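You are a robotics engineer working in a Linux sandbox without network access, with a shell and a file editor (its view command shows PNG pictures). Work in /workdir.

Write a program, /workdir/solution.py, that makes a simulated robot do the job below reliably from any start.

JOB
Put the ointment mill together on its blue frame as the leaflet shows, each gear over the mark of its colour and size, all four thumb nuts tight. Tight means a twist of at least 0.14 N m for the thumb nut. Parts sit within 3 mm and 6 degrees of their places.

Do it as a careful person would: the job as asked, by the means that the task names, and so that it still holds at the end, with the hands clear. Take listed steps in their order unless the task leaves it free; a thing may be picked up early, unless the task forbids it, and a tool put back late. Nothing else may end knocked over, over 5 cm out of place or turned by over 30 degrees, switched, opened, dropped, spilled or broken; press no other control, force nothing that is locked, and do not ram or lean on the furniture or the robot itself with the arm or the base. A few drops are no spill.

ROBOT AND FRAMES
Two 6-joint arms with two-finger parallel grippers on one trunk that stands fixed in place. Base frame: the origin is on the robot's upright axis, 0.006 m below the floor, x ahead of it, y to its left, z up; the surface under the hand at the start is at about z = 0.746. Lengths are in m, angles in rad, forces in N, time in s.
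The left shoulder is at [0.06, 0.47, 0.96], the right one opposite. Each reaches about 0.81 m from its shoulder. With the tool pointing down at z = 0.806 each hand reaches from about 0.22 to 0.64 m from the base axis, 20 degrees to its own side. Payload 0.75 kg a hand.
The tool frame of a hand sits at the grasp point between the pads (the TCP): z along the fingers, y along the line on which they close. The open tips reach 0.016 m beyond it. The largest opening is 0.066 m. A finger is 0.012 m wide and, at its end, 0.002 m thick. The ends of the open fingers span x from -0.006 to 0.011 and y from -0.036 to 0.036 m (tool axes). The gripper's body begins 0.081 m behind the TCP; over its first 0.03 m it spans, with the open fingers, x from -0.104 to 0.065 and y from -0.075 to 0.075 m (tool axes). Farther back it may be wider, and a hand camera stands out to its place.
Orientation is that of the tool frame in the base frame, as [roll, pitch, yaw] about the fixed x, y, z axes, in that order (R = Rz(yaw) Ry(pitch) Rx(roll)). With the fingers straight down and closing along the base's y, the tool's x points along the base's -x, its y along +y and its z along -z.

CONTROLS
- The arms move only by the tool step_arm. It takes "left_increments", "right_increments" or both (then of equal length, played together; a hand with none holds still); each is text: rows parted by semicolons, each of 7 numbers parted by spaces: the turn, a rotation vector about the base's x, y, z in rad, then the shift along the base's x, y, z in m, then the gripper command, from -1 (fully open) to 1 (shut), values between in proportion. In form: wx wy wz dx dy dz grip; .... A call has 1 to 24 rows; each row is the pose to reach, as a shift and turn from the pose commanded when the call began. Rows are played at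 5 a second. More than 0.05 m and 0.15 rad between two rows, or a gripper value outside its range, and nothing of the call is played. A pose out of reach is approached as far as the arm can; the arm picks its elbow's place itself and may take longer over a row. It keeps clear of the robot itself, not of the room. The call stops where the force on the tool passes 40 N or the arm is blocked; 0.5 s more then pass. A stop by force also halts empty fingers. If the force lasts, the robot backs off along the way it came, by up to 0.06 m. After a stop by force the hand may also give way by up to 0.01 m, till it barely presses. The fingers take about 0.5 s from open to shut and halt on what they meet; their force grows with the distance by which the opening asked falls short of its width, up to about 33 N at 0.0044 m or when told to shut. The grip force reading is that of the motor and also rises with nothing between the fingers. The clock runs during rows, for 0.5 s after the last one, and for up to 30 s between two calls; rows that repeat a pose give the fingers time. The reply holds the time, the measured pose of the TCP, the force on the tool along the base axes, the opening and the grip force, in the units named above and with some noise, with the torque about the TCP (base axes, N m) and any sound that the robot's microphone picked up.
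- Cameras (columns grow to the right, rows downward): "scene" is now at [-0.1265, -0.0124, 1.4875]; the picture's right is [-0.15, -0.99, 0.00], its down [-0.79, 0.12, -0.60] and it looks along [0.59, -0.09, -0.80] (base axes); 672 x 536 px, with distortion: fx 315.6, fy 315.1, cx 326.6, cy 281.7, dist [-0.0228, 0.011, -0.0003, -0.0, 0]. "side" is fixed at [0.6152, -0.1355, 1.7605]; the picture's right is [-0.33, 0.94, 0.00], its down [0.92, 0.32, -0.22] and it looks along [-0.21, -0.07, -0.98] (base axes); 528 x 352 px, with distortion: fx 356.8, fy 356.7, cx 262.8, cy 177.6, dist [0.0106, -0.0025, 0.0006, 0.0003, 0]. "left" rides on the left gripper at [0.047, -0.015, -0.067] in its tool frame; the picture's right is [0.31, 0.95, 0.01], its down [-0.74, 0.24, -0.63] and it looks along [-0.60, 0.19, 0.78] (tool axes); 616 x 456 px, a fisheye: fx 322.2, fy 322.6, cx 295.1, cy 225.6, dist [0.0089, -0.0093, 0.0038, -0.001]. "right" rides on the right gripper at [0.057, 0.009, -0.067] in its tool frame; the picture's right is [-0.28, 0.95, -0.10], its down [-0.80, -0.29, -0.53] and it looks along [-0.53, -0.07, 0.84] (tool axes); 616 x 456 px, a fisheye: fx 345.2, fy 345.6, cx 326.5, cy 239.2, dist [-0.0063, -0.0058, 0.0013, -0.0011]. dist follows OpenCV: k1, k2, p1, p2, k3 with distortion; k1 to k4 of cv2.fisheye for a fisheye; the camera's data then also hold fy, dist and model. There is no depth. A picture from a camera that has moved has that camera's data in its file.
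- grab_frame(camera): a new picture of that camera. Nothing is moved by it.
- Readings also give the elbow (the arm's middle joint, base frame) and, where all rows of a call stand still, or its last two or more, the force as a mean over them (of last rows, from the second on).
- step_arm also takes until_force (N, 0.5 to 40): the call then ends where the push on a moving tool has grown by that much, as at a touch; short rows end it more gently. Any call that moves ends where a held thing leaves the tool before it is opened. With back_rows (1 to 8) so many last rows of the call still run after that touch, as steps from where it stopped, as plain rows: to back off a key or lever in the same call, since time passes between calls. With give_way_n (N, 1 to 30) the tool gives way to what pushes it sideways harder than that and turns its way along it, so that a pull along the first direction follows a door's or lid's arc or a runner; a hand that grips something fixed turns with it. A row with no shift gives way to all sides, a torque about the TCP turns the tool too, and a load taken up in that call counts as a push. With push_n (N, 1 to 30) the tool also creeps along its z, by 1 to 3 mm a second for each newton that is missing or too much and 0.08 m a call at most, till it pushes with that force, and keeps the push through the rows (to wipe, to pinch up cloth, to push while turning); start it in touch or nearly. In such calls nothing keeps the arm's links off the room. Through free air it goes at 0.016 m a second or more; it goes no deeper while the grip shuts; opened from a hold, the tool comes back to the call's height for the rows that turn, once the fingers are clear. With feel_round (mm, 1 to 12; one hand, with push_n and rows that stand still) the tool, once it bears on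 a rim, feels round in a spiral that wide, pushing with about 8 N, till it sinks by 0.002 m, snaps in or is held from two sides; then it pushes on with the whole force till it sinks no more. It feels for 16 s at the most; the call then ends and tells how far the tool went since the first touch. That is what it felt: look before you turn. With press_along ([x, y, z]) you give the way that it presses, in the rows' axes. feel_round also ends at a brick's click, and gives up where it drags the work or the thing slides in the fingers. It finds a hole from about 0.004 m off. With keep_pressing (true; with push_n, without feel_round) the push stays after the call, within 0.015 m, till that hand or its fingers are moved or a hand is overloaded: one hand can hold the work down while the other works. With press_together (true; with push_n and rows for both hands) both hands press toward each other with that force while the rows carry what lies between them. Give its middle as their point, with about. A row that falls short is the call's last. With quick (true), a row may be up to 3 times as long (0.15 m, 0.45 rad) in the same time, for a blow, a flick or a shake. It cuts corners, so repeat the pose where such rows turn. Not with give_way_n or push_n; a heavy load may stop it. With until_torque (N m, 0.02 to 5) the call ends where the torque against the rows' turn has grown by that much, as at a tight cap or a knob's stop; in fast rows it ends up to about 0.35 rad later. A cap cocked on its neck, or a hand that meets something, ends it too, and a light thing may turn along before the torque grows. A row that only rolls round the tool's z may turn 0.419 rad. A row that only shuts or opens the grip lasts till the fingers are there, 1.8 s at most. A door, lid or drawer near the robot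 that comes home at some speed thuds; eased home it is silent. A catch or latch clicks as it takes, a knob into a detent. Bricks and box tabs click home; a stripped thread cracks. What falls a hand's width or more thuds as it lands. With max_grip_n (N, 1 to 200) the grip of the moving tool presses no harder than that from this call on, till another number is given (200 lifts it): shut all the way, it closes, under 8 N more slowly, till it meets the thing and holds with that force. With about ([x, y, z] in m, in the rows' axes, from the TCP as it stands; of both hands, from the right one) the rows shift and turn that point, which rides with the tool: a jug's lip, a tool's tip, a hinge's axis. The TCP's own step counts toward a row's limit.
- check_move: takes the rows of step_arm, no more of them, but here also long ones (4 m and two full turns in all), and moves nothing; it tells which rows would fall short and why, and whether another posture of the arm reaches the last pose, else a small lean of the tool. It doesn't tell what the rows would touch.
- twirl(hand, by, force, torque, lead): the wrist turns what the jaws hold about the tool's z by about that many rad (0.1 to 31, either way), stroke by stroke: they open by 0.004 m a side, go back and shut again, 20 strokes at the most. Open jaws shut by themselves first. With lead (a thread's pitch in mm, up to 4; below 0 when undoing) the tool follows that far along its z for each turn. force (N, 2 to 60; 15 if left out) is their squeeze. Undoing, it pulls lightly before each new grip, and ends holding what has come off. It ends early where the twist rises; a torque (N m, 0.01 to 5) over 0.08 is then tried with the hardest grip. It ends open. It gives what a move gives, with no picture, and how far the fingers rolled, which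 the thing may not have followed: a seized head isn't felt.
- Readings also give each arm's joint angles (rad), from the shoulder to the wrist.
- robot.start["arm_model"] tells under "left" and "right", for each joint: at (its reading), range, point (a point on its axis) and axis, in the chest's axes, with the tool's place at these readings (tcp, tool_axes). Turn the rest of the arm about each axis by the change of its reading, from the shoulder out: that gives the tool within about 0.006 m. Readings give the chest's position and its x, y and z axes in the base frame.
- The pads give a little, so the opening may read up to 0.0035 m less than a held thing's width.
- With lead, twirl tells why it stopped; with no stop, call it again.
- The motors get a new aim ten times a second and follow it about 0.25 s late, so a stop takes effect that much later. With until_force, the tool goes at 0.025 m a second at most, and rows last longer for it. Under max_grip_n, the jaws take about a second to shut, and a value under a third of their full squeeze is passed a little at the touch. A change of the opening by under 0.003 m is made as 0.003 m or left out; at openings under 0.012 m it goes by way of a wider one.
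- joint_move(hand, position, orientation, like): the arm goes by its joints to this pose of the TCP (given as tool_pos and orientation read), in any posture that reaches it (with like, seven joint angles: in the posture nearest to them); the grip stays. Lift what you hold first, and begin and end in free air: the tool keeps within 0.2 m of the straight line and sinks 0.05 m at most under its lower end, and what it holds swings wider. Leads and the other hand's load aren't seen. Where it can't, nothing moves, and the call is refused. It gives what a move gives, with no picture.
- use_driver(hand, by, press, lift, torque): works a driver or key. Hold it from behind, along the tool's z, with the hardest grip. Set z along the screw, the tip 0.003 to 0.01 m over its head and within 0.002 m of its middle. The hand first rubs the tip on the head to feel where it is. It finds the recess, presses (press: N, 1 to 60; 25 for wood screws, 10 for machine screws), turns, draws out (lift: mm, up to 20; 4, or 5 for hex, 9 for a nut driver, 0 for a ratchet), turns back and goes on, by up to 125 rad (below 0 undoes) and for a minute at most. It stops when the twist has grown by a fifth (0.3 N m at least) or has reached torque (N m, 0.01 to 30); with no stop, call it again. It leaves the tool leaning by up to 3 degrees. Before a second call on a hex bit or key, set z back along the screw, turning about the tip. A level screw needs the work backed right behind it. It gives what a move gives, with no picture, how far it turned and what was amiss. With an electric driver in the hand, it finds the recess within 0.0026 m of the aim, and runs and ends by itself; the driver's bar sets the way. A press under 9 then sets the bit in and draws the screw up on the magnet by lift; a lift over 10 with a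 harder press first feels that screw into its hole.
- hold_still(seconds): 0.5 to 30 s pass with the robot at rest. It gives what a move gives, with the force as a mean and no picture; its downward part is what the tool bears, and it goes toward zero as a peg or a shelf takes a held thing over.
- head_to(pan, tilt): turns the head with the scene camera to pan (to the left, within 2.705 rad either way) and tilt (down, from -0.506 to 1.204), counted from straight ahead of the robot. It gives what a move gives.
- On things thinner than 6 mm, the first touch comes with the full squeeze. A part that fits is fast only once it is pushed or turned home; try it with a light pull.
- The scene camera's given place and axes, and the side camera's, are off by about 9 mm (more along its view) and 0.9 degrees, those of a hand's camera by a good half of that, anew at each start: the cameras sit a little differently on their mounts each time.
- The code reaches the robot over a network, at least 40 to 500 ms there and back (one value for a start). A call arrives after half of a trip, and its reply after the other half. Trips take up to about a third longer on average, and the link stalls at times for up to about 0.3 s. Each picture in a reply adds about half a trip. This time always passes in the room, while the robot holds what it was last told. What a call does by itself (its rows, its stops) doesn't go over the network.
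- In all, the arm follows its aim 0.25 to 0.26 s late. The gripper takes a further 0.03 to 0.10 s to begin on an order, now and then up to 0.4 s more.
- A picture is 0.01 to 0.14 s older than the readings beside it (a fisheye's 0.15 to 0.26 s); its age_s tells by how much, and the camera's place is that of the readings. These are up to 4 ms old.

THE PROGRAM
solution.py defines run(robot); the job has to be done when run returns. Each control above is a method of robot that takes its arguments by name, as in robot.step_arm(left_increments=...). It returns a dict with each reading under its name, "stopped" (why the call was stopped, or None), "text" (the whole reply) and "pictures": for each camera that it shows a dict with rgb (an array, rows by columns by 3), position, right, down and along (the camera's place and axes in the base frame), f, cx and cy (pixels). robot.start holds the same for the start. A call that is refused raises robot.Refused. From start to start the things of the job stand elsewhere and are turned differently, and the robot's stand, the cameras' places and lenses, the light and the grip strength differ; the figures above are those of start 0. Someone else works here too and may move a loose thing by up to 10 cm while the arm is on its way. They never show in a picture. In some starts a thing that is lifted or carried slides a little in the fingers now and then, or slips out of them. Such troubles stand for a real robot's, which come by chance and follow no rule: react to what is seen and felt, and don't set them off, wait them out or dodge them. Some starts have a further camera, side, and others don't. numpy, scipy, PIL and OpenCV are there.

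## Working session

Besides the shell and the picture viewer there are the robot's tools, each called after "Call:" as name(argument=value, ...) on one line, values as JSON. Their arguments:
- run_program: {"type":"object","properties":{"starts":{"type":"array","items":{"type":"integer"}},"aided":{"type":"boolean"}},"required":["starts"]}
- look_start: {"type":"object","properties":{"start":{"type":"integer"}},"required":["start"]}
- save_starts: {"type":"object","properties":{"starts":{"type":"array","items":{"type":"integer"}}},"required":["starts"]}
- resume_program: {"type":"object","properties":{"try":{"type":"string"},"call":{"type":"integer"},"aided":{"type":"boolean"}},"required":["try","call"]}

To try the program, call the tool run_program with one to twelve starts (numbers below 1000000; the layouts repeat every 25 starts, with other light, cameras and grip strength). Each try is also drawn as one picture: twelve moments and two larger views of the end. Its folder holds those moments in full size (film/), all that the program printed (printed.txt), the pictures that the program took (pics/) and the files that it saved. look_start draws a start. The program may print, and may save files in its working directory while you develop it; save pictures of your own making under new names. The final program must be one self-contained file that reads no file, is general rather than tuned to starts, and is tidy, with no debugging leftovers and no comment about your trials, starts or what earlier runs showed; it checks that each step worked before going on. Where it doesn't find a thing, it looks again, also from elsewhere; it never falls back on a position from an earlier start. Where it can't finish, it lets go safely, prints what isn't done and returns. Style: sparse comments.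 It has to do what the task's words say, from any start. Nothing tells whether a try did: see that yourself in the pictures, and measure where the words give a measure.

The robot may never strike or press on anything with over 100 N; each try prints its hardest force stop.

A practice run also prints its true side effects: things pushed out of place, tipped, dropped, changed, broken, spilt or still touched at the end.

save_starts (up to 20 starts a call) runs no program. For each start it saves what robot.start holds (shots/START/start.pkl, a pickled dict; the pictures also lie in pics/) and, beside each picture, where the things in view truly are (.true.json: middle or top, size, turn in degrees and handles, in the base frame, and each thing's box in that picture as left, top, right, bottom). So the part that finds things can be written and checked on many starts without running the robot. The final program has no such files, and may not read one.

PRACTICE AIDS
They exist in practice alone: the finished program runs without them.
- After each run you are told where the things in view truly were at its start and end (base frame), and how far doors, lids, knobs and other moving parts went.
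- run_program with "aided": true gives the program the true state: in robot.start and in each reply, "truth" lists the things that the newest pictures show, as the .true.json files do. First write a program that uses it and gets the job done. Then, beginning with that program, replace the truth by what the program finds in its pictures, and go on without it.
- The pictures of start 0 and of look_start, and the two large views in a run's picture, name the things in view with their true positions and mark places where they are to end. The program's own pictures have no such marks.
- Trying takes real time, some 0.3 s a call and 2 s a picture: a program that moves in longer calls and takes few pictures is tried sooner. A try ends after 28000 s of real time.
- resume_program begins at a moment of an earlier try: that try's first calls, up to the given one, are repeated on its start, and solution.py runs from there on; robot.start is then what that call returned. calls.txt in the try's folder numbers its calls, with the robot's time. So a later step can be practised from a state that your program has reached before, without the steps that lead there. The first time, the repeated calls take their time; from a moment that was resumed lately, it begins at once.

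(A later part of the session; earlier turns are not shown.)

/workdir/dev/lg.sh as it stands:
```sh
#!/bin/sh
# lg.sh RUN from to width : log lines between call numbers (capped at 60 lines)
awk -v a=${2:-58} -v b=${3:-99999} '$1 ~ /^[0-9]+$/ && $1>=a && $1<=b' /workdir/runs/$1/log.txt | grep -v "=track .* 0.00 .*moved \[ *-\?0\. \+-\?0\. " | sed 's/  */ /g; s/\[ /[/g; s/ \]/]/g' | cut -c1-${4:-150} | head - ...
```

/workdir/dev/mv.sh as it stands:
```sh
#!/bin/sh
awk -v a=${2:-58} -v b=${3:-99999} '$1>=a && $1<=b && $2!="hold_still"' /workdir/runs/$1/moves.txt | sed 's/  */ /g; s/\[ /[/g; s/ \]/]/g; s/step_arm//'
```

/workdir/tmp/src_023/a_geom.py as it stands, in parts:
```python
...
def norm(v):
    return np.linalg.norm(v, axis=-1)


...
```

```bash
cd /workdir && dev/lg.sh 023_start0 655 689 180 200 | grep -v -e =settle -e =sink | head -30; dev/mv.sh 023_start0 660 697 | grep -E "^[0-9]+ +l " | cut -c1-200; echo; dev/lg.sh 023_start11 632 660 200 200 | grep -v -e =settle | head -40; dev/mv.sh 023_start11 638 646 | cut -c1-200; grep -h "!!" runs/02[123]*/log.txt | grep -o "(hand on[^)]*)\|(arm on[^)]*)\|(the[^)]*on[^)]*)\|([a-z ]* on [a-z ]*)" | sort | uniq -c
```

```text
 655 884 =follow_mill True ['0.76/1477'] [0.3 -1. -0. -0. 0. 0.] [-0.9 -0.8 0.3 -0.1 0. 0.1] vs truth [-0.6 -5.6 -1.9] yaw -91/-90 tilt 0/0
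 655 884 =track guard 0.83 ['0.85/214'] moved [-0.1 0.1 0.4 0. -0.1 -0.] vs truth [-1. -5.1 -1.8] yaw -90/-90 tilt 0/0
 655 884 insert guard . (right,left)
 661 890 =follow_mill True ['0.74/1290'] [-0.1 0.1 0. 0.1 0. -0.] [-0.1 0. 0. 0. -0. 0.] vs truth [-0.8 -5.6 -1.9] yaw -90/-90 tilt 0/0
 661 890 =track guard 0.80 ['0.83/213'] moved [0.2 0.2 0.2 0.1 -0.2 -0.1] vs truth [-0.7 -5.2 -1.6] yaw -91/-90 tilt 1/1
 675 903 =follow_mill True ['0.73/1140'] [0.5 0.3 -0.2 0.1 -0. 0.] [0.1 0. -0. 0. -0. 0.] vs truth [-0.6 -5.5 -2.] yaw -90/-90 tilt 0/0
 675 903 =track guard 0.81 ['0.84/209'] moved [0.8 -0.8 -0.4 -0.4 -0.3 -0.3] vs truth [-0.3 -5.7 -1.5] yaw -91/-90 tilt 1/1
 675 903 misfit guard 0.21 [0. 0.5 0.2 -0. -0.7 -0.2]
 675 903 release guard frame [328.2 -171.4 755.7]@-90
 677 906 =set_grip right 24.32 24.00
 681 909 =follow_mill True ['0.78/1491'] [0. -0.4 0.3 -0.1 -0. -0.1] [-0.2 -0.1 0.1 -0. 0. -0.1] vs truth [-0.8 -5.6 -1.8] yaw -91/-90 tilt 0/0
 681 909 =track guard 0.83 ['0.85/256'] moved [0.3 -0. 0. 0.1 0.1 -0.2] vs truth [-0.6 -5.6 -1.5] yaw -91/-90 tilt 0/0
 681 909 misfit guard 0.14 [0. 0.4 0.1 -0.1 0. -0.2]
 681 909 install clamp bar (-62,31,112,0)
 681 909 misfit clamp bar 162.31 [367.2 214.1 -106.6 -0. 0. -1.1]
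 681 909 =best_carry clamp bar <right c1.4 lean0 drop0>
 681 909 =best_carry clamp bar <right c1.4 lean8 drop0>
 681 909 pick clamp bar <right c1.4 lean0 drop0>
 681 909 reach_for clamp bar <right c1.4 lean0 drop0>
 682 913 =travel right [543.4 -399.2 812.4]@-90 [-2.2 -0.3 5.7 -0.2 0.6 -0.2]
 684 914 =track clamp bar 0.79 ['0.82/167', 'p1.00', '0.77/164', 'p1.00'] moved [1.3 0.1 -0.4 -0. 0. -0.] vs truth [-2.8 -6.8 -1.7] yaw -92/-91 tilt 0/0
 687 917 =track clamp bar 0.66 ['0.68/162', 'p1.00', '0.64/160', 'p1.00'] moved [0.3 0.1 -0.3 -0. 0. -0.] vs truth [-2.5 -6.7 -1.8] yaw -92/-91 tilt 0/0

 635 902 =set_grip right 0.00 17.00
 638 905 =track clamp bar 0.74 ['0.77/128'] moved [1.1 -0.4 -1.1 0.3 -0.7 0.1] vs truth [-2.5 1.7 -0.1] yaw -107/-108 tilt 0/1
 638 905 fit_in clamp bar (-62,31,112,0)
 640 912 =travel right [339.3 -40.5 899.9]@43 [-0.9 1. 4.2 -1. 1.1 0.1]
 640 912 =vantage left [425. 93.3 972.4]@-120
 644 918 !! step_arm stopped in row 5 (left hand): the force on the tool passed its limit at 40 N (the readings are from after the stop) (hand on the other arm); the commanded pose is now the measured
 645 920 !! step_arm stopped in row 9 (left hand): the force on the tool passed its limit at 40 N (the readings are from after the stop) (hand on the other arm); the commanded pose is now the measured
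 645 920 TROUBLE travel the left arm doesn't get through
 645 920 recover the left arm doesn't get through
 645 920 let_go left
 645 920 let_go right
 645 920 =best_carry clamp bar None
 645 920 =best_carry clamp bar None
 645 920 =best_carry clamp bar None
 645 920 =best_carry clamp bar None
 645 920 =best_carry clamp bar <right c0.1 lean0 drop0>
 645 920 =ferry clamp bar <right c0.1 lean0 drop0>
 645 920 set_down clamp bar [520. -321.7 731.5]@-97 .
 646 922 !! step_arm stopped in row 4 (left hand): the force on the tool passed its limit at 40 N (the readings are from after the stop) (hand on the other arm); the commanded pose is now the measured
 647 924 !! step_arm stopped in row 5 (left hand): the force on the tool passed its limit at 40 N (the readings are from after the stop) (hand on the other arm); the commanded pose is now the measured
 648 926 !! step_arm stopped in row 7 (left hand): the force on the tool passed its limit at 40 N (the readings are from after the stop) (hand on the other arm); the commanded pose is now the measured
 649 928 !! step_arm stopped in row 7 (left hand): the force on the tool passed its limit at 40 N (the readings are from after the stop) (hand on the other arm); the commanded pose is now the measured
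 649 928 TROUBLE travel the left arm doesn't get through
 652 932 =sink 3 [8.6 15.7 187.2 2.8 -1.2 -10.3] Fz -3.20
 653 933 !! step_arm heard: thud
 653 933 =set_grip right 25.68 25.90
 654 934 regain clamp bar
 654 934 search_table .
 655 936 !! step_arm stopped in row 5 (right hand): the force on the tool passed its limit at 48 N (the readings are from after the stop) (hand on the other arm); the commanded pose is now the measure
 657 942 =travel right [330. -450. 1060.]@0 [1. 1.3 -0.2 0.2 1.2 0.2]
 659 945 =travel left [267.1 88. 929.]@-45 [-1.2 -0.2 6.3 -0.1 0.2 0.3]
639  r [341.6 -40.4 907.2] F[-0.4 0.9 3.6] tz0.02 q6 1.05 o17.0/33 d[-24.6 70.5 319. -236.5 263.2 118.6 1000.]
640  r [341.5 -40.5 905.7] F[1. 1.8 3.4] tz0.05 q6 1.05 o17.0/33 d[0. 0. 0. 0. 0. 0. 1000.]
641  l [303.6 -22.1 968.1] F[-0.5 -17. -3.5] tz-0.35 q6 1.85 o64.0/1 d[557.3 581.3 -293.7 161.2 577.7 146.1 -942.5]
642  l [303.5 -21.9 968.] F[-0.2 -17.8 -2.9] tz-0.32 q6 1.85 o64.0/1 d[185.6 586.1 -241.8 32.1 469. 90.7 -942.5]
643  l [303.5 -21.9 968.] F[-0.2 -16.8 -1.6] tz-0.35 q6 1.85 o64.0/1 d[301.7 470.2 -44.4 101. 359.4 70.3 -942.5]
644  l [266.5 16.4 974.] F[-1.1 7. -1.] tz-0.09 q6 1.80 o64.0/1 d[-149.1 143.9 -144.4 -68.8 109.4 20.5 -942.5]
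645  l [263.5 29.6 979.4] F[0.2 -1.8 1.2] tz0.12 q6 1.57 o64.0/1 d[325.2 270. 53.2 125.2 260. 51.4 -942.5]
646  l [258.6 42.7 986.8] F[-0.2 0.3 1.2] tz0.13 q6 1.36 o64.0/1 d[164.5 445.4 -16.4 72.3 417.3 85.5 -942.5]
     18 (hand on the other arm)
```

```bash
cd /workdir && cat dev/wrap.py | head -150; cat dev/s1.py dev/s2.py dev/env.py; sed -n 696,702p runs/023_start0/calls.txt | cut -c1-300
```

```text
# ======== development wrapper: logging, overlays, checkpoints
import pickle, time, os, re, io, traceback, functools
np.set_printoptions(precision=1, suppress=True, linewidth=220)
_G = globals()
class D:
    n = 0; t = 0.0; depth = 0; truth = {}; job = None; out = None; pending = []; live = False; shares = []
def _names():
    N = {k: v for k, v in _G.items() if isinstance(v, (Shape, Kind)) or (isinstance(v, type) and v.__module__ == Shape.__module__)}
    N.update({k + '.shape': v.shape for k, v in list(N.items()) if isinstance(v, Kind)}); N.update({'F%d' % k: v for k, v in FINGERS.items()})
    return N
def dump(obj, f):
    ids = {id(v): k for k, v in _names().items()}
    class P(pickle.Pickler):
        def persistent_id(s, o): return 'robot' if isinstance(o, Proxy) else ids.get(id(o))
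    with open(f, 'wb') as h: P(h).dump(obj)
def undump(f, robot=None):
    N = _names(); N['robot'] = robot
    class U(pickle.Unpickler):
        def persistent_load(s, k): return N[k]
    return U(open(f, 'rb')).load()
_vi = View.__init__
def _vinit(s, picture, camera, blockers=()):
    _vi(s, picture, camera, blockers); s.meta = {k: v for k, v in picture.items() if k != 'rgb'}
    if D.live: D.pending.append(s)
def _vset(s, d):
    _vi(s, dict(d['meta'], rgb=cv2.imread(d['meta']['file'])[:, :, ::-1]), Node(None, d['T'])); s.__dict__.update(d)
def _vcopy(s):
    v = object.__new__(View); v.__dict__.update(s.__dict__); return v
View.__init__ = _vinit; View.__setstate__ = _vset; View.__copy__ = _vcopy
View.__getstate__ = lambda s: {k: getattr(s, k) for k in ('meta', 'camera', 'blockers', 'T')}
def L(*a):
    line_ = '%4d %5.0f ' % (D.n, D.t) + ' ' * D.depth + ' '.join(('%.2f' % x if isinstance(x, float) else str(x)) for x in a)
    if D.out: D.out.write(line_ + '\n'); D.out.flush()
    else: print(line_)
class Proxy:
    def __init__(s, r): s.r = r; s.start = r.start; s.Refused = r.Refused
    def __getattr__(s, name):
        def f(**kw):
            D.n += 1; rep = getattr(s.r, name)(**kw); D.t = rep.get('time_s', D.t)
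            extra = ' | '.join(l for l in rep.get('text', '').split('\n') if l and not re.match(r'(left|right|chest|head|time_s|stops so far)[_ :]', l))[:300]
            if extra and name != 'grab_frame': L('!!', name, extra)
            if name == 'grab_frame':
                p = rep['pictures'][kw['camera']]; p['file'] = os.path.abspath('raw/%04d_%s.png' % (D.n, kw['camera']))
                cv2.imwrite(p['file'], np.ascontiguousarray(p['rgb'][:, :, ::-1])); D.truth = rep.get('truth', []); pickle.dump(D.truth, open(p['file'][:-4] + '.truth', 'wb'))
            else:
                D.calls.write('%d %s %s\n' % (D.n, name, ' '.join('%s %s F%s tz%.2f q6 %.2f o%.1f/%.0f' % (h[0], np.array(rep[h + '_tool_pos']) * 1e3, np.array(rep[h + '_wrist_force']), rep[h + '_ft_torque'][2], rep[h + '_joint angles'][6], rep[h + '_opening'] * 1e3, rep[h + '_finger_force']) for h in HANDS if h + '_increments' in kw or kw.get('hand') == h) + ' '.join(' d%s' % (np.array(v.split(';')[-1].split(), float) * 1e3) for k, v in kw.items() if 'incr' in k))); D.calls.flush()
            return rep
        return f
def draw(v, bodies, sc=1.5):
    v.refresh(); al = list(bodies) + v.blockers
    im = cv2.resize(v.rgb[:, :, ::-1], None, fx=sc, fy=sc, interpolation=cv2.INTER_CUBIC); im = (255 * (im / 255.) ** 0.75).astype(np.uint8)
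    for b in list(bodies) + v.blockers[:2]:
        col = (0, 255, 0) if any(a.load is b for a in D.job.arms) else (255, 0, 255)
        for p in v.project(v.edges(b.solid(), [o.solid() for o in al if o is not b])[0]):
            cv2.circle(im, tuple(np.rint(((p + .5) * sc - .5) * 8).astype(int).tolist()), 6, col, -1, cv2.LINE_AA, 3)
    return im[::-1, ::-1].copy() if v.fisheye else im
def flush():
    for v in D.pending:
        if D.job.world.frame: cv2.imwrite(v.meta['file'].replace('raw/', 'ov/').replace('.png', '.jpg'), draw(v, D.job.world.bodies))
    D.pending = []
def told(x):
    if isinstance(x, Carry): return '<%s c%.1f lean%.0f drop%.0f>' % (x.arm.name, x.cost, np.arccos(-x.grasp.R[2, 2]) / DEG, x.drop * 1e3)
    if isinstance(x, (Arm, Body, Kind)): return x.name
    if isinstance(x, np.ndarray) and x.shape == (4, 4): return '%s@%.0f' % (x[:3, 3] * 1e3, yaw_of(x) / DEG)
    if isinstance(x, (float, np.floating)): return '%.4f' % x
    if isinstance(x, (bool, np.bool_, int, str, Exception)) or x is None: return str(x)
    if isinstance(x, (list, tuple)) and len(x) < 5: return '(' + ','.join(told(y) for y in x) + ')'
    return '.'
def trace(cls, name, enter=True, after=None, save=False, ov=False):
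    if not hasattr(cls, name): return
    f = getattr(cls, name)
    @functools.wraps(f)
    def g(s, *a, **k):
        if enter: L(name, *[told(x) for x in a])
        if save and D.live: dump((D.job, a, k), 'st/%04d_%s.pkl' % (D.n, name))
        ctx = after(s, *a, **k) if after else None
        if ctx: next(ctx)
        D.depth += 1; t = time.process_time()
        try: r = f(s, *a, **k)
        except Trouble as e:
            if not hasattr(e, 'told'): L('TROUBLE', name, e); e.told = 1
            raise
        finally:
            D.depth -= 1
            if ov and D.live: flush()
        if ctx: L('=' + name, *ctx.send(r))
        if time.process_time() - t > 6 and cls in (Planner, World): L('slow', name, time.process_time() - t)
        return r
    setattr(cls, name, g)
def mmdeg(e): return np.r_[e[:3] * 1e3, e[3:] / DEG]
def true_of(part):
    C = [o for o in D.truth if o['name'].endswith(part.name)]
    if not C: return ''
    m = part.solid().middle; o = min(C, key=lambda o: norm(m - o['centre'])); return 'vs truth %s yaw %.0f/%.0f tilt %.0f/%s' % ((m - o['centre']) * 1e3, yaw_of(part.T) / DEG, o['yaw'], tilt_of(part.T) / DEG, o['tilt'])
def a_settle(s, rider, target, *a, **k):
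    n = D.n; r = yield; yield r, D.n - n, mmdeg(gap(rider.T, target)), 'b', np.rint(s.bias * 1e3).astype(int), 'q3 %.2f' % s.q[2]
def a_track(s, part, views, *a, **k):
    T = inv(views[0].camera.T) @ part.T; D.shares = []; r = yield; C = views[0].camera.T
    yield part.name, float(r), D.shares, 'moved', mmdeg(gap(part.T, C @ T)), true_of(part)
def a_mill(s, views, *a, **k):
    F = s.world.frame; T = [inv(v.camera.T) @ F.T @ pose((0, .03, .08)) for v in views]; D.shares = []; r = yield
    yield r, D.shares, *[mmdeg(gap(F.T @ pose((0, .03, .08)), v.camera.T @ t)) for v, t in zip(views, T)], true_of(F)
_sink = Handler.sink
def _sink2(arm, target, *a):
    n = D.n; r = _sink(arm, target, *a); L('=sink', D.n - n, mmdeg(gap(arm.load.T, target)), 'Fz', arm.force[2]); return r
Handler.sink = staticmethod(_sink2)
def a_ret(s, *a, **k):
    r = yield; yield [told(x) for x in a[:1]] + [told(r)]
def a_travel(s, arm, goal):
    r = yield; yield arm.name, told(goal), mmdeg(gap(arm.hand.T, goal))
def a_grip(s, opening):
    r = yield; yield s.name, opening * 1e3, s.opening * 1e3
def a_find(s, kind, *a, **k):
    r = yield; yield [kind.name] + [true_of(p) or told(p.T) for p in r]
_fit, _ps = fit, paint_share
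def fit(*a, **k):
    r = _fit(*a, **k); D.shares.append('%.2f/%d' % r); return r
def paint_share(*a, **k):
    r = _ps(*a, **k); D.shares.append('p%.2f' % r); return r
_mf = Handler.misfit
def _misfit(part, target):
    r = _mf(part, target); L('misfit', part.name, float(r), mmdeg(gap(inv(target) @ part.T, np.eye(4)))); return r
Handler.misfit = staticmethod(_misfit)
trace(Arm, 'settle', False, a_settle); trace(Arm, 'set_grip', False, a_grip); trace(World, 'track', False, a_track, save=True); trace(World, 'find', False, a_find, save=True)
trace(Worker, 'follow_mill', False, a_mill, save=True); trace(Worker, 'travel', False, a_travel)
trace(Worker, 'calibrate', save=True); trace(Worker, 'follow_load', False, ov=True)
for n_ in ('best_carry', 'ferry', 'relay', 'vantage', 'frame_track'): trace(Planner, n_, False, a_ret, save=True)
for n_ in 'survey search_table reach_for pick insert screw_down regain regain_frame let_go withdraw release set_down fit_in slide put_aside bring_rollers return_cradle bring_frame install recover tighten shift_cradle relocate inspect'.split(): trace(Assembly, n_, ov=True)
trace(Assembly, 'sight', False, ov=True)
def checkpoint(job, tag):
    job.rig.call('hold_still', seconds=0.5); dump(job, 'ck_%04d_%s.pkl' % (D.n, tag)); L('CHECKPOINT', tag)
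_run = _G.get('run')
_ai, _ap = Assembly.__init__, Assembly.persist
def _ainit(s, robot): D.job = s; _ai(s, robot)
def _persist(s, step, *a, **k):
    n = D.n; r = _ap(s, step, *a, **k)
    if D.live and D.n > n: dump(s, 'ck_%04d_%s.pkl' % (D.n, step.__name__ + (str(STEPS.index(a)) if a else '')))
    return r
Assembly.__init__, Assembly.persist = _ainit, _persist
def run(robot):
    for d in ('raw', 'ov', 'st'): os.makedirs(d, exist_ok=True)
    D.out, D.calls, D.live = open('log.txt', 'w'), open('moves.txt', 'w'), True; D.truth = robot.start.get('truth', [])
    D.start = int(re.findall(r'start(\d+)', os.getcwd())[-1]); t0 = time.time()
    try: scenario(Proxy(robot))
    except Exception: s = traceback.format_exc(); L(s); print(s[-90:])
    try: flush(); dump(D.job, 'end.pkl')
    except Exception: pass
    print('calls', D.n, 'wall', round(time.time() - t0), 'cpu', round(time.process_time()), 'MB', __import__('resource').getrusage(0).ru_maxrss // 1024)
def resume(robot, pat):
def scenario(robot):
    _run(robot)
def nutz(job, arm, nut):
    job.rig.look(arm); C = [o for o in D.truth if o['name'].endswith('thumb nut')]; m = nut.solid().middle
    o = min(C, key=lambda o: norm(m - o['centre'])); L('NUT', {k: v for k, v in o.items() if k not in ('box','name','size')}, 'q', arm.q.round(2).tolist(), 'hand', arm.hand.T[:3, 3] * 1e3)
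def roll(job, arm, to, pace=0.4, **opt):
    by = to - arm.aim[5]; n = int(abs(by) / pace) + 1; axis = links(arm.shoulder, arm.aim)[-1][:3, 2]
    rows = ";".join(" ".join(f"{x:.5f}" for x in np.r_[axis * by * (i + 1) / n, 0, 0, 0, 1 - 2 * arm.grip / WIDEST]) for i in range(n))
    r = job.rig.call('step_arm', **{arm.name + '_increments': rows}, **opt)
    arm.aim = arm.q if r['stopped'] else np.r_[arm.aim[:5], to]
    return r
def scenario(robot):
    job = resume(robot, '013_start14/ck_0855*'); nut = [p for p in job.world.parts if p.kind is NUT and p.seat][0]
    carry = job.plan.best_carry(nut, [nut.T], holds=[grasp for grasp in NUT.grasps if grasp.R[2, 2] < -0.999]); arm = carry.arm
    job.reach_for(nut, carry); checkpoint(job, 'atnut'); nutz(job, arm, nut)
    spot = job.world.seat_pose((*nut.seat[:2], 124, 0))[:3, 3] + EZ * 0.022
    arm.glide(EZ * (spot[2] + arm.sag(arm.hand.T) - arm.aimed[2, 3]))
    for i in range(9):
        roll(job, arm, -2.9); arm.set_grip(0.0)
        if i == 6: break
        roll(job, arm, 2.9); arm.set_grip(0.04); arm.glide(0.5 * (spot - arm.hand.T[:3, 3]))
    roll(job, arm, 0.0); n = 0
    for i in range(60):
        r = roll(job, arm, arm.aim[5] + (0.04 if n < 10 else 0.2)); tz = r['right_ft_torque'][2]; n += tz > 0.1 or n > 2
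        L('STEP', arm.q[5] * 1e3, (arm.aim[5] - arm.q[5]) * 1e3, tz, r['right_finger_force'])
        if n and n % 4 == 0: nutz(job, arm, nut)
        if n > 16: break
import os; os.environ['OMP_NUM_THREADS']=os.environ['OPENBLAS_NUM_THREADS']='1'
exec(open('/workdir/dev/off.py').read()); exec(compile(open('/workdir/dev/wrap.py').read(),'/workdir/dev/wrap.py','exec'))
def ld(pat):
    r=undump(sorted(glob.glob('/workdir/runs/'+pat))[0]); D.job=r[0] if isinstance(r,tuple) else r; return r
696 930.7 s step_arm
697 932.1 s step_arm
698 935.1 s step_arm
699 936.0 s step_arm
700 936.8 s step_arm
701 938.4 s step_arm
702 939.4 s step_arm
```

```bash
cd /workdir && grep -h "=vantage" runs/023_start0/log.txt runs/023_start11/log.txt runs/023_start1/log.txt | cut -c1-100; dev/lg.sh 023_start0 516 545 200 200 | grep -v -e =settle | head -30; dev/mv.sh 023_start0 521 527; tail -8 dev/wrap.py; cat dev/fake.py
```

```text
 314   461   =vantage right [ 315.7 -252.1  937.7]@137
 366   521   =vantage right [ 393.6 -242.7  937.1]@152
 431   602   =vantage right [ 356.2 -215.6  978.4]@178
 484   665   =vantage right [ 285.2 -234.9  874. ]@167
 558   763   =vantage left [112.6  70.4 922.6]@-45
 602   823   =vantage left [174.2  13.8 920.1]@0
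 651   881   =vantage left [ 177.8 -112.9  907.7]@-77
 697   932   =vantage left [419.7  98.2 973.8]@-120
 178   316   =vantage right [ 361.1 -261.6  925.1]@152
 249   407   =vantage right [ 397.3 -253.6  924.4]@152
 314   497   =vantage right [ 325.4 -269.6  927.6]@152
 360   565   =vantage right [ 246.3 -316.1  885. ]@152
 499   735   =vantage left [111.7  56.2 918.6]@-45
 543   795   =vantage left [176.2  -0.4 916.8]@0
 593   856   =vantage left [ 182.9 -127.9  906.2]@-77
 640   912   =vantage left [425.   93.3 972.4]@-120
 683   984   =vantage left [409.6 101.7 973.3]@-58
 734  1056   =vantage left [304.6  -4.  972.4]@-75
 853  1196   =vantage left [456.   -9.2 978.5]@-105
 962  1360   =vantage right [ 387.1 -200.5  968.1]@137
1080  1542   =vantage right [ 322.8 -265.8  946.9]@167
1185  1707   =vantage right [ 347.7 -240.9  993.1]@167
1276  1851   =vantage left [202.6 -50.  973.2]@-15
 195   328   =vantage right [ 436.6 -190.1  955.7]@-167
 252   398   =vantage right [ 371.5 -245.9  918.2]@137
 319   482   =vantage right [ 342.7 -249.4  921.2]@152
 367   536   =vantage right [ 269.2 -283.8  882.3]@152
 425   607   =vantage left [124.6  64.5 930.8]@17
 476   675   =vantage left [459.2 120.5 922.2]@-120
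 524   734   =vantage left [ 170.8 -145.7  905.9]@-62
 566   786   =vantage left [455.2  92.8 974.8]@-120
 615   842   =vantage left [401.3   0.4 974.9]@-105
 672   913   =vantage right [ 430.9 -266.5  937.2]@152
 781  1066   =vantage right [ 448.6 -199.2  958.4]@152
 890  1224   =vantage right [ 357.4 -219.8  937.5]@-178
 995  1368   =vantage right [ 351.9 -181.9 1044.9]@105
1090  1499   =vantage left [218.2 -36.1 975.3]@-15
 516 696 =track chute 0.79 ['0.82/150', 'p1.00'] moved [0.2 -0.2 -0.2 -0. 0. 0.1] vs truth [-1.5 -6. -0.9] yaw -4/-3 tilt 0/0
 523 704 =set_grip right 0.00 1.30
 524 706 !! step_arm stopped in row 4 (right hand): the held thing left the tool; the commanded pose is now the measured one
 524 706 TROUBLE pick the chute is not where it was
 524 706 recover the chute is not where it was
 524 706 let_go left
 524 706 let_go right
 525 707 =set_grip right 10.09 9.90
 526 709 regain chute
 526 709 search_table .
 528 714 =travel right [397.9 -348.3 940.4]@15 [-1.2 -0.4 -1.4 -0.8 1.6 -0.1]
 531 719 =travel right [236.8 -316.8 955.9]@82 [-0.9 0. 1.3 -0.6 0.7 -0.3]
 534 726 =travel right [318.9 -464.1 967.8]@-37 [-2.7 0.7 -0.7 0.1 0.8 0.1]
 536 727 =track chute 0.74 ['0.75/539', 'p1.00'] moved [-2.8 2.6 -0.2 0. 0. -4.4] vs truth [-1.8 -6.1 -0.9] yaw -4/-4 tilt 0/0
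 536 727 =track chute 0.74 ['0.75/539', 'p1.00'] moved [-22.8 2.5 -0.1 0. 0. 3.3] vs truth [-1.3 -6.1 -0.9] yaw -4/-4 tilt 0/0
 536 727 =find chute vs truth [-1.8 -6.1 -0.9] yaw -4/-4 tilt 0/0
 536 727 install chute (0,-43,12,0)
 536 727 misfit chute 100.99 [239.4 130. -11.4 -0. 0. 86.2]
 536 727 =best_carry chute <right c0.4 lean20 drop0>
 536 727 pick chute <right c0.4 lean20 drop0>
 536 727 reach_for chute <right c0.4 lean20 drop0>
 537 731 =travel right [352.9 -328. 866.8]@120 [-5.5 -1.7 4.8 -0.3 0.7 -0.1]
 539 732 =track chute 0.79 ['0.82/147', 'p1.00'] moved [-0.5 -0.1 -0. -0. 0. -0.] vs truth [-2.2 -6.3 -0.9] yaw -4/-4 tilt 0/0
 542 735 =track chute 0.79 ['0.83/141', 'p1.00'] moved [0.1 -0.1 -0.2 -0. 0. -0.] vs truth [-2. -6.2 -0.9] yaw -5/-4 tilt 0/0
521  r [382.2 -325. 818.1] F[0. -0.2 4.3] tz0.02 q6 -2.19 o16.5/0 d[-5.7 31.1 7.4 -5. -0.6 -9.6 512.4]
522  r [381.6 -325.1 818.4] F[1.8 0.1 -2.2] tz-0.04 q6 -2.19 o16.5/0 d[4.7 -8.3 -3.3 1.5 -0.1 4.6 512.4]
523  r [380.7 -325.3 818.6] F[-2. 0.2 -1.2] tz-0.05 q6 -2.19 o1.3/33 d[0. 0. 0. 0. 0. 0. 1000.]
524  r [383. -324.7 843.1] F[4.3 1.5 1.] tz0.12 q6 -2.16 o0.0/23 d[5.7 -27.8 5.5 4.6 0.9 31. 1000.]
525  r [383.3 -324.7 843.1] F[4.1 1.4 0.7] tz0.11 q6 -2.16 o9.9/0 d[0. 0. 0. 0. 0. 0. 694.2]
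526  r [387.3 -323.2 891.4] F[1. 0.1 -7.1] tz-0.09 q6 -2.11 o9.9/0 d[12.5 -44.3 1.7 6.5 1.8 54.6 694.2]
527  r [398.6 -343.6 942.4] F[0.8 0.2 -5.4] tz0.00 q6 0.06 o65.9/0 d[-373.6 240.2 -1827.5 9.7 -17.8 51.1 -1000.]
    try: scenario(Proxy(robot))
    except Exception: s = traceback.format_exc(); L(s); print(s[-90:])
    try: flush(); dump(D.job, 'end.pkl')
    except Exception: pass
    print('calls', D.n, 'wall', round(time.time() - t0), 'cpu', round(time.process_time()), 'MB', __import__('resource').getrusage(0).ru_maxrss // 1024)
def resume(robot, pat):
    import glob
    f = sorted(glob.glob('/workdir/runs/' + pat))[0]; D.job = job = undump(f, robot); D.n = int(re.findall(r'ck_(\d+)', f)[0]); return job
# offline dry run of the planning with true poses and an ideal robot (no pictures)
exec(open('/workdir/dev/env.py').read())
KN={'mill frame':FRAME,'drive roller':DRIVE,'feed roller':FEED,'outlet roller':OUTLET,'clamp bar':BAR,'gear guard':GUARD,'hopper':HOPPER,'outlet chute':CHUTE,'catch pot':POT,'thumb nut':NUT}
class Fake:
    class Refused(Exception): pass
    def joint_move(s,hand,position,orientation,like): s.cmd[hand]=pose(position,Rotation.from_euler('xyz',orientation).as_matrix()); return s.r
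    def __init__(s,n): s.cmd={}; s.rng=np.random.default_rng(n); s.start=pickle.load(open(f'/workdir/shots/{n}/start.pkl','rb')); s.r=dict(s.start,stopped=None,text='',left_wrist_force=[0,0,0],right_wrist_force=[0,0,0])
    def step_arm(s,**k):
        D.n+=1
        for h in HANDS:
            if h+'_increments' in k:
                R=np.array([r.split() for r in k[h+'_increments'].split(';')],float); r=R[-1]; D.t+=.2*len(R)+.7
                d=np.diff(np.vstack([np.zeros(7),R]),axis=0); assert norm(d[:,3:6]).max()<.05 and len(R)<=24 and abs(r[6])<=1
                sh=np.array([.06,.47*(1 if h=='left' else -1),.96]); T=pose(s.r[h+'_tool_pos'],Rotation.from_euler('xyz',s.r[h+'_orientation']).as_matrix()); q=joints_for(sh,T); C=s.cmd.get(h,T)
                for row,dd in zip(R,d):
                    if abs(dd[:6]).max()<1e-7: continue
                    s.cmd[h]=nudged(C,np.roll(row[:6],3)); u=joints_for(sh,nudged(s.cmd[h],s.rng.normal(size=6)*np.repeat([.55e-3,2.5e-3],3)),.1)-q-np.array([.7,-20,-10,0,0,.7])*1e-3
                    b=np.array([1.8,14,3,1.5,1,1.5])*1e-3; q=q+np.where(abs(u)>b+np.array([1,2,5,2.5,4,3])*1e-3,u-np.sign(u)*b,0)
                T=links(sh,q)[-1]; s.r[h+'_tool_pos']=T[:3,3]; s.r[h+'_orientation']=Rotation.from_matrix(T[:3,:3]).as_euler('xyz')
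                s.r[h+'_opening']=.033*(1-r[6]) if r[6]<1 else s.r[h+'_opening']-.01*(getattr(s,'g',0)<1); s.g=r[6]
        return s.r
    def hold_still(s,**k): return s.r
    head_to=hold_still
def fake(n,dx=0,dy=0):
    robot=Fake(n); D.job=job=Assembly(robot); w=job.world; T=things(n); f=[o for o in T if o['name']=='mill frame'][0]; D.n=D.t=0
    w.scale.value=np.array([sum(f['size'])/.576*.994]); w.table.offset.value=pose((.45,0,f['foot_top_z'][0]))
    for o in T:
        if o['name'] in KN:
            k=KN[o['name']]; P=shifted(truthT(o,w.size),(dx,dy,0))
            if k not in ROLLERS: P[2,3]=w.height
            if k is FRAME: w.frame=Part(k,w,P)
            else: w.parts.append(Part(k,w,P))
    pic=robot.start['pictures']; w.bound(View(pic['scene'],Node(None,shifted(camera_pose(pic['scene']),(dx,dy,0)))))
    for a in job.arms: a.view=View(pic[a.name],Node(a.hand,a.mount))
    job.rig.look=lambda a:a.view; job.sight=lambda *a:None; job.follow_mill=job.follow_load=lambda *a:True; Arm.holding=True; w.track=lambda *a:1
    def sink(arm,target,floor,e=0): arm.settle(arm.load,shifted(target,EZ*max(floor,0)),MM); return max(floor,0)
    job.screw_down=lambda *a:None
    job.sink=sink
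    for a in job.arms: job.park(a)
    return job
if __name__=='__main__':
    for n in eval(sys.argv[1]):
        if len(sys.argv)<3: D.out=open('/workdir/tmp/fake%d.txt'%n,'w')
        t=time.time(); job=fake(n); bad=[]
        try:
            print(n,[len(job.plan.tour(a,job.world.frame.T[:3,3]+EZ*.04,6)) for a in job.arms],end=' '); tr,bl=job.plan.frame_track(); print(told(tr[-1]),[b.name for b in bl],end=' ')
            job.bring_rollers(); job.bring_frame(); print(told(job.world.frame.T),gap(job.world.cradle.T,job.world.cradle_home)[:2]*1e3,end=" ")
            for k,seat in STEPS:
                try: job.complete(k,seat)
                except Trouble as e:
                    bad.append(str(e)); p=job.world.occupant(seat) or job.world.loose(k)[0]; p.hang(job.world.frame,job.world.seat_pose(seat)); p.seat=seat
                    for a in job.arms: a.load=None
            job.inspect(); job.withdraw()
        except Trouble as e: bad.append(str(e))
        print(bad,'sim',round(D.t),'cpu',round(time.time()-t),flush=True)
```

```bash
cd /workdir && grep -l "left the tool" runs/*/log.txt; grep -H "left the tool" runs/01[0-3]*/log.txt runs/02*/log.txt | cut -c1-160; echo; for d in runs/02[123]*; do echo -n "$d: "; python3 - "$d" <<'E'
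import re,sys
import numpy as np
out=[];held=None
try:
  for l in open(sys.argv[1]+'/log.txt'):
    w=l.split()
    if len(w)>2 and w[2]=='fit_in': held=1
    if len(w)>2 and w[2] in('release','recover'): held=None
    m=re.search(r'=track (\D+) [\d.]+ .*moved \[([^\]]*)\]',l)
    if m and held:
        v=np.array(m[2].split(),float)
        if np.linalg.norm(v[:3])>2.5 or np.linalg.norm(v[3:])>3.5: out.append('%s:%s %.0fmm %.0fdeg'%(w[0],m[1].split()[-1],np.linalg.norm(v[:3]),np.linalg.norm(v[3:])))
except Exception as e: pass
print(len(out),out[:6])
E
done
```

```text
runs/021_start14/log.txt
runs/023_start0/log.txt
runs/021_start14/log.txt: 232   360    !! step_arm stopped in row 5 (left hand): the held thing left the tool; the commanded pose is now the measured one
runs/023_start0/log.txt: 524   706   !! step_arm stopped in row 4 (right hand): the held thing left the tool; the commanded pose is now the measured one

runs/021_start13: 1 ['474:guard 4mm 2deg']
runs/021_start14: 0 []
runs/021_start22: 2 ['583:guard 4mm 2deg', '614:guard 3mm 2deg']
runs/021_start8: 2 ['275:pot 10mm 1deg', '319:chute 8mm 7deg']
runs/022_start0: 0 []
runs/022_start1: 0 []
runs/022_start10: 1 ['505:guard 4mm 2deg']
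runs/022_start11: 0 []
runs/022_start12: 0 []
runs/022_start2: 0 []
runs/022_start3: 1 ['560:guard 4mm 0deg']
runs/022_start4: 1 ['503:guard 10mm 5deg']
runs/022_start5: 0 []
runs/022_start6: 0 []
runs/022_start7: 4 ['323:roller 3mm 1deg', '370:roller 3mm 2deg', '571:guard 3mm 1deg', '621:guard 4mm 1deg']
runs/022_start9: 0 []
runs/023_start0: 2 ['318:roller 6mm 3deg', '606:guard 5mm 1deg']
runs/023_start1: 3 ['450:chute 3mm 2deg', '570:bar 3mm 2deg', '619:bar 3mm 2deg']
runs/023_start11: 1 ['521:chute 3mm 3deg']
runs/023_start15: 0 []
runs/023_start2: 2 ['776:bar 3mm 1deg', '1250:hopper 3mm 4deg']
runs/023_start3: 2 ['349:roller 3mm 2deg', '574:chute 3mm 3deg']
runs/023_start5: 1 ['397:chute 4mm 3deg']
runs/023_start9: 1 ['583:chute 3mm 2deg']
```

```bash
cd /workdir && cat src/c_models.py src/h_world.py
```

```text
# ---------------------------------------------------------------- the kit (mm; x right, y to the rear, z up)

def frame_shape():
    s = Shape(4.0)
    s.box((-102, 102), (-119, 119), (0, 12), "blue", 1.2)
    s.box((-53.5, 53.5), (89, 108.7), (12, 57.7), "blue", 0.9)
    teeth = ((-47, -17.6), (5.6, 19.4), (42.6, 56.4), (79.6, 108.7))
    for side in (-1, 1):
        xs = (53.5 * side, 70.2 * side)
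        s.box(xs, (-47, 108.7), (12, 70), "blue", 0.9)
        for i, (a, b) in enumerate(teeth):
            s.prism(xs, [(a, 70), (b, 70), (a, 86), (b, 86), (a + 2 * (i > 0), 88.1), (b - 2 * (i < 3), 88.1)],
                    "blue", 0.9)
        for end in (-1, 1):
            s.drum((62 * side, 31 + 69 * end, 88), (62 * side, 31 + 69 * end, 134), 2.9, "steel", 0.8)
            s.drum((87 * side, 31 + 74 * end, 12), (87 * side, 31 + 74 * end, 22), 3, "steel", 0.8)
        s.drum((12 * side, -43, 12), (12 * side, -43, 22), 3, "steel", 0.8)
        s.patch((73.8 * side, 96.3 * side), (-34.3, 96.1), 12.2)
    for side, y, half in ((1, -6, 12), (1, 31, 20.8), (-1, 31, 11), (-1, 68, 22)):
        s.patch((76.2 * side, 93.9 * side), (y - half, y + half), 12.2)
    s.patch((-97.3, -34.8), (-107.6, -87.1), 12.2)
    s.ring((0, -87.4, 16.6), EZ, 26.4)
    s.ring((0, -87.4, 16.6), EZ, 28.8, 0.5)
    return s.finish()


def roller_shape(red, green):
    s = Shape()
    s.drum((-52.2, 0, 0), (52.2, 0, 0), 18.1, "white", 1.8)
    for side, radius, paint in ((-1, red, "red"), (1, green, "green")):
        s.box((54.3 * side, 69.9 * side), (-10.9, 10.9), (-12.2, 12.2), "brass", 0.3)
        s.box((54.6 * side, 69.7 * side), (-5.9, 5.9), (12.2, 30), "brass", 0.3)
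        if radius:
            s.drum((78 * side, 0, 0), (86 * side, 0, 0), radius, paint, weight=0.5)
    return s.finish()


def cradle_shape():
    s = Shape(5.0)
    s.box((-72, 72), (-90, 90), (0, 6), "brass")
    for side in (-1, 1):
        s.box((54 * side, 70 * side), (-88, 88), (6, 24), "brass")
    return s.finish(2)


def bar_shape():
    s = Shape()
    s.box((-9, 9), (-80, 80), (0, 11.9), "steel", 0.3)
    s.drum((0, 18.5, 11.9), (0, 18.5, 21), 2.6, "steel", 0.8)
    for y in (-69, 69):
        s.ring((0, y, 11.9), EZ, 3.2, 1.5)
    return s.finish(2)


def guard_shape():
    s = Shape(4.0)
    s.box((7.8, 11), (-66, 66), (0, 98), "yellow", 1)
    s.box((-11, 11), (-82, 82), (98, 101), "yellow", 1)
    for end in (-1, 1):
        s.box((-11, 11), (66 * end, 82 * end), (0, 98), "yellow", 1)
    s.box((3.2, 8.8), (-21.7, 21.7), (101, 121), "yellow", 1)
    return s.finish(2)


def hopper_shape():
    s = Shape()
    corners = ((1, 1), (1, -1), (-1, -1), (-1, 1))
    for i in range(4):
        s.block([(a * (x - wall), b * (y - wall), z) for a, b in (corners[i], corners[i - 1])
                 for x, y, z in ((44, 8.1, 0), (50, 23, 42)) for wall in (0, 2.1)], "steel")
    for side in (-1, 1):
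        s.box((46.2 * side, 71 * side), (-9.8, 9.8), (18.2, 21.5), "steel")
        s.ring((62 * side, 0, 21.5), EZ, 3.6)
    return s.finish(2)


def chute_shape():
    s = Shape()
    s.box((-21.9, 21.9), (-8.8, 8.8), (0, 42.5), "black", 0.5)
    ends = ((18.6, -28, 41), (48.6, 16, 61.3))
    s.block([(side * x, y, z - d) for x, y, z in ends for side in (-1, 1) for d in (0, 3.3)], "steel")
    for side in (-1, 1):
        s.block([(side * (x - w), y, z + d) for x, y, z in ends for w in (0, 2.6) for d in (0, 11.9)], "steel")
    return s.finish()


def pot_shape():
    s = Shape()
    s.drum((0, 0, 0), (0, 0, 32.1), 25, "steel")
    s.ring((0, 0, 32.1), EZ, 22.2)
    return s.finish(99)


def nut_shape():
    s = Shape(2.0)
    s.drum((0, 0, 5), (0, 0, 16.2), 13, "black", 2.2)
    s.drum((0, 0, 0), (0, 0, 5), 7.4, "black", rims=(True, False))
    s.ring((0, 0, 16.2), EZ, 2.9)
    s.ring((0, 0, 0), -EZ, 2.9)
    return s.finish(99)


# ---------------------------------------------------------------- the hand (mm, tool axes)

WEDGE = np.array([(-1.5, 0, 15.7), (8.4, 0, 15.7), (8.4, 1.6, 15.7), (-1.5, 1.6, 15.7),
                  (-14.3, 3.4, -21.6), (16, 3.4, -21.6), (16, 17.5, -21.6), (-14.3, 17.5, -21.6)])


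def finger_shape(side):
    s = Shape(1.5, creases=0.0)
    knee = [(x, y, -44) for x in (-22, 22) for y in (5.3, 27)]
    root = [(x, y, z) for x, z in ((-24, -50), (30, -49), (34, -58), (-24, -81), (28, -81)) for y in (5.3, 34)]
    for corners in (WEDGE, np.vstack([WEDGE[4:], knee]), np.vstack([knee, root])):
        s.block(corners * [1, side, 1], "black")
    s.finish()
    s.weight = s.weight * (s.centre[:, 2] > -20 * MM)
    return s


def palm_shape():
    s = Shape(8.0)
    s.box((-32, 32), (-75, 75), (-108, -81), "black")
    s.box((-106, -32), (-26, 26), (-142, -93), "black")
    s.box((32, 70), (-30, 30), (-100, -62), "black")
    s.box((-35, 35), (-35, 35), (-230, -108), "black")
    return s.finish()


def link_shape():
    s = Shape(20.0)
    s.box((-32, 32), (-32, 32), (-320, 0), "black")
    return s.finish()


def stand_shape():
    s = Shape(200.0)
    s.box((0, 172), (-560, 560), (740, 835), "black")
    return s.finish()


TIP = WEDGE[:2].mean(0) * MM
FINGERS = {side: finger_shape(side) for side in (-1, 1)}
PALM, LINK, STAND = palm_shape(), link_shape(), stand_shape()


# ---------------------------------------------------------------- how each part is held and where it goes

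Grasp = namedtuple("Grasp", "R point back width play cost")
LEANS = range(-56, 57, 8)


class Kind:
    """A sort of part. It fits its place in `turns` attitudes, meets it `entry` above it and comes in by `gate`."""

    def __init__(self, name, shape, holds, turns=1, entry=0.0, gate=(0, 0, 0), weight=1.0):
        self.name, self.shape, self.grasps, self.turns, self.weight = name, shape, list(holds), turns, weight
        self.entry, self.gate = entry * MM, np.array(gate) * MM


def grasps(point, across, into, width, play, leans, cost=0.0, tip=TIP):
    """Holds with the fingertips down to `point`, closing along `across` and leaning about that line."""
    for lean, flip in itertools.product(np.array(leans) * DEG, (1, -1)):
        y, z = flip * across, rot(across * lean) @ into
        R = np.c_[np.cross(y, z), y, z]
        yield Grasp(R, np.array(point) * MM, R @ tip + into * 5 * MM * abs(np.sin(lean)), width * MM, play * MM, cost)


def roller_grasps():
    for x, roll in itertools.product((-15, 0, 15), range(-42, 43, 7)):
        R = rot(EX * roll * DEG)
        yield from grasps(x * EX - 7 * R[:, 2], R[:, 1], -R[:, 2], 36.2, 9, range(-40, 41, 10), abs(x) / 30)


def round_grasps(height, width, play, tip):
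    for yaw in range(0, 180, 20):
        yield from grasps(EZ * height, rot(EZ * yaw * DEG) @ EX, -EZ, width, play, range(-40, 41, 10), tip=tip)


def chute_grasps():
    for side, along in itertools.product((-1, 1), (0.35, 0.5, 0.65)):
        point = (side * (17.3 + 30 * along), -28 + 44 * along, 44.5 + 20.3 * along)
        yield from grasps(point, unit((44, -30 * side, 0)), -EZ, 2.2, 14, range(-40, 41, 10), 2 * (0.65 - along))


def stud_grasps():
    """Holds on the two front studs that leave room for the other hand."""
    for side, yaw, lean in itertools.product((-1, 1), range(0, 180, 15), LEANS):
        across, depth = rot(EZ * yaw * DEG) @ EY, min(0.026, 0.03 * np.cos(lean * DEG))
        for grasp in grasps((62 * side, -38, 119), across, -EZ, 5.8, 26, [lean], abs(across[0]), TIP - depth * EZ):
            if (side * (PALM.corners @ grasp.R[0] + grasp.point[0] - grasp.back[0])).min() > 0.028:
                yield grasp


def line_grasps(points, across, width, play, costs):
    return [grasp for point, cost in zip(points, costs)
            for grasp in grasps(point, across, -EZ, width, play, LEANS, cost)]


def roller_kind(name, red, green):
    return Kind(name, roller_shape(red, green), roller_grasps(), 1, 24, (0, 0, 38), 13.0)


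FRAME = Kind("frame", frame_shape(), stud_grasps())
DRIVE = roller_kind("drive roller", 12.9, 22.7)
FEED = roller_kind("feed roller", 24.2, 0)
OUTLET = roller_kind("outlet roller", 0, 14.2)
POT = Kind("pot", pot_shape(), round_grasps(15, 50, 16, TIP), 18, 5, (0, -3, 20))
CHUTE = Kind("chute", chute_shape(), chute_grasps(), 1, 10, (0, -4, 26))
GUARD = Kind("guard", guard_shape(), line_grasps([(6, 0, 104)], EX, 5.6, 20, [0]), 1, 10, (12, 0, 26))
BAR = Kind("clamp bar", bar_shape(), line_grasps([(0, y, 2.5) for y in (0, -20, 20)], EX, 18, 12, (0, 1, 1)), 1, 22,
           (0, 0, 38))
NUT = Kind("thumb nut", nut_shape(), round_grasps(3, 26, 14, TIP * EZ), 18, 3.7, (0, 0, 19))
HOPPER = Kind("hopper", hopper_shape(), line_grasps([(0, 0, 27)], EY, 46, 18, [0]), 2, 9, (0, 0, 32))
ROLLERS = (DRIVE, FEED, OUTLET)
CRADLE, CRADLE_HEIGHT = cradle_shape(), 36 * MM
THREAD, PITCH, TIGHT = 6.3 * MM, 1.0 * MM, 0.25

# The leaflet's steps: a part, and where it is set on the frame (x, y, z in mm, turn in degrees).
STEPS = [(DRIVE, (0, 31, 82, 0)), (FEED, (0, 68, 82, 0)), (OUTLET, (0, -6, 82, 0)),
         (POT, (0, -87.4, 12, 0)), (CHUTE, (0, -43, 12, 0)),
         (GUARD, (-87, 31, 12, 180)), (GUARD, (87, 31, 12, 0)),
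         (BAR, (-62, 31, 112, 0)), (BAR, (62, 31, 112, 0)),
         *[(NUT, (x, y, 130.3, 0)) for y in (100, -38) for x in (62, -62)],
         (HOPPER, (0, 49.5, 105.7, 0))]


# ---------------------------------------------------------------- the things on the table

WORKSPACE = ((0.2, 0.76), (-0.66, 0.46))
KIT = (GUARD, DRIVE, FEED, OUTLET, CHUTE, NUT, HOPPER, POT, BAR)
FLIP = pose(R=rot(EZ * np.pi))


class Part(Body):
    def __init__(self, kind, world, T):
        super().__init__(kind.name, kind.shape, world.table, inv(world.table.T) @ T, world.scale)
        self.kind, self.seat, self.tight, self.carry, self.origin = kind, None, False, None, None

    def twins(self):
        """Its pose, and the one that it may be mistaken for."""
        return [self.T, self.T @ FLIP][:1 + (self.shape.folds == 2 > self.kind.turns)]


class Lost(Trouble):
    """A part is not where it was thought to be."""

    def __init__(self, part):
        super().__init__(f"the {part.name} is not where it was")
        self.part = part


class World:
    """Where the table, the frame and the parts are believed to be."""

    def __init__(self):
        self.belief = Belief()
        self.table, self.scale = Node(None, pose((0.45, 0, 0.74))), Numbers([0.96])
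        self.belief.start(self.table.offset, [0, 0, 8 * MM, 0, 0, 0])
        self.belief.start(self.scale, [0.03])
        self.frame, self.cradle, self.cradle_home, self.parts = None, None, None, []
        self.rear, self.sides, self.overview = WORKSPACE[0][1], WORKSPACE[1], None

    @property
    def size(self):
        return self.scale.value[0]

    @property
    def height(self):
        return self.table.T[2, 3]

    @property
    def bodies(self):
        return [body for body in (self.frame, self.cradle) if body] + self.parts

    def solids(self, *left_out):
        return [body.solid() for body in self.bodies if body not in left_out]

    @property
    def mill(self):
        return [self.frame] + [part for part in self.parts if part.seat]

    def loose(self, *kinds):
        return [part for part in self.parts if part.kind in kinds and not part.seat]

    def seat_pose(self, seat, frame=None):
        return (self.frame.T if frame is None else frame) @ flat_pose(*np.array(seat[:3]) * MM * self.size, seat[3] * DEG)

    def occupant(self, seat):
        return next((part for part in self.parts if part.seat == seat), None)

    def place(self, part, seat, T):
        """Of the poses in which a part fits its seat, the one most like T."""
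        seated, arc = self.seat_pose(seat), 2 * np.pi / part.kind.turns
        turn = np.round(wrap(yaw_of(T) - yaw_of(seated)) / arc) * arc
        return Node(self.frame, inv(self.frame.T) @ seated @ flat_pose(0, 0, -THREAD * self.size * part.tight, turn))

    def doubt(self, part, shift, turn, afresh=True):
        """Lets a part be off by about this much, in the ways in which it can move."""
        if part.parent is self.table and part.kind not in ROLLERS:
            spread = np.kron(np.eye(2), part.T[:3, :3].T) * [shift, shift, 0.2 * MM, 0, 0, turn]
        else:
            spread = [shift, shift, min(shift, 2 * MM), turn, turn / 2, turn]
        if afresh:
            self.belief.drop(part.offset)
        self.belief.loosen(part.offset, spread)

    def judge(self, part, views):
        """Fits the part to the views and tells how well it agrees with them, from 0 to 1."""
        share, amount = fit(self.belief, [(view, part) for view in views], self.bodies)
        colours = paint_share(views, part, self.bodies) if part.parent is self.table else 1.0
        return share * amount / (amount + 6) * min(1.0, colours / 0.65)

    def track(self, part, views, least=0.5, poses=None):
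        """Refines a part from the best of some poses; changes nothing where the pictures don't bear it out."""
        before, best, after = self.belief.snapshot(), least, None
        for T in poses or [part.T]:
            part.hang(part.parent, T)
            score = self.judge(part, views)
            if score > best:
                best, after = score, self.belief.snapshot()
            self.belief.restore(before)
        self.belief.restore(after or before)
        return best if after else 0.0

    def best_views(self, part, views, count=4):
        solid = part.solid()
        worth = [view.refresh().edges(solid, self.solids(part) + [b.solid() for b in view.blockers])[2].sum()
                 / norm(view.eye - solid.middle) for view in views]
        return [views[i] for i in np.argsort(worth)[::-1][:count]]

    def find(self, kind, views, region=WORKSPACE, count=1):
        """Looks for parts of one kind and adds those that it finds."""
        rest = pose(EZ * (self.height + CRADLE_HEIGHT * self.size * (kind in ROLLERS)))
        trials, before, found = [], self.belief.snapshot(), []
        for T in scan(views, Part(kind, self, rest), rest, region, self.bodies)[:10 + 6 * count]:
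            if len(trials) < 3 + 2 * count or sum(score > 0.62 for score, _ in trials) < count:
                part = Part(kind, self, T)
                self.doubt(part, 5 * MM, 3 * DEG)
                trials.append((self.track(part, self.best_views(part, views), 0.52, part.twins()), part.T))
                self.belief.restore(before)
        for score, T in sorted(trials, key=lambda trial: -trial[0]):
            part = Part(kind, self, T)
            inside = part.solid().world(part.shape.inside)
            if score and len(found) < count and all(s.distance(inside, MM) > 0 for s in self.solids(self.cradle)):
                self.parts.append(part)
                found.append(part)
        return found

    def forget(self, part):
        self.parts.remove(part)
        self.belief.drop(part.offset)

    def bound(self, overview):
        """Notes the stretch of table that the kit takes up, and the cradle under the rollers."""
        middles = np.array([body.solid().middle for body in self.bodies])
        ends = [body.solid().world(body.shape.corners)[:, 0].max() for body in [self.frame] + self.loose(*ROLLERS)]
        self.rear = max(*ends, middles[:, 0].max() + 0.03) + 0.01
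        self.sides, self.overview = (middles[:, 1].min(), middles[:, 1].max() + 0.05), overview
        rollers = self.loose(*ROLLERS)
        x, y = np.mean([roller.T[:2, 3] for roller in rollers], 0)
        self.cradle_home = flat_pose(x, y, self.height, yaw_of(rollers[0].T))
        self.cradle = Body("cradle", CRADLE, self.table, inv(self.table.T) @ self.cradle_home, self.scale)
        for roller in rollers:
            roller.hang(self.cradle, roller.T)

    def is_bare(self, solid):
        """Whether the first look around showed nothing but table top under the solid and beside it."""
        points = solid.world(solid.shape.middle + (solid.shape.half + 0.012) * np.c_[OFFSETS, 0 * OFFSETS[:, 0]][::12])
        points[:, 2] = self.height
        view = self.overview.refresh()
        return view.paints[(PAINTS.index("steel"), *view.cell(view.project(points)))].mean() > 0.9
```

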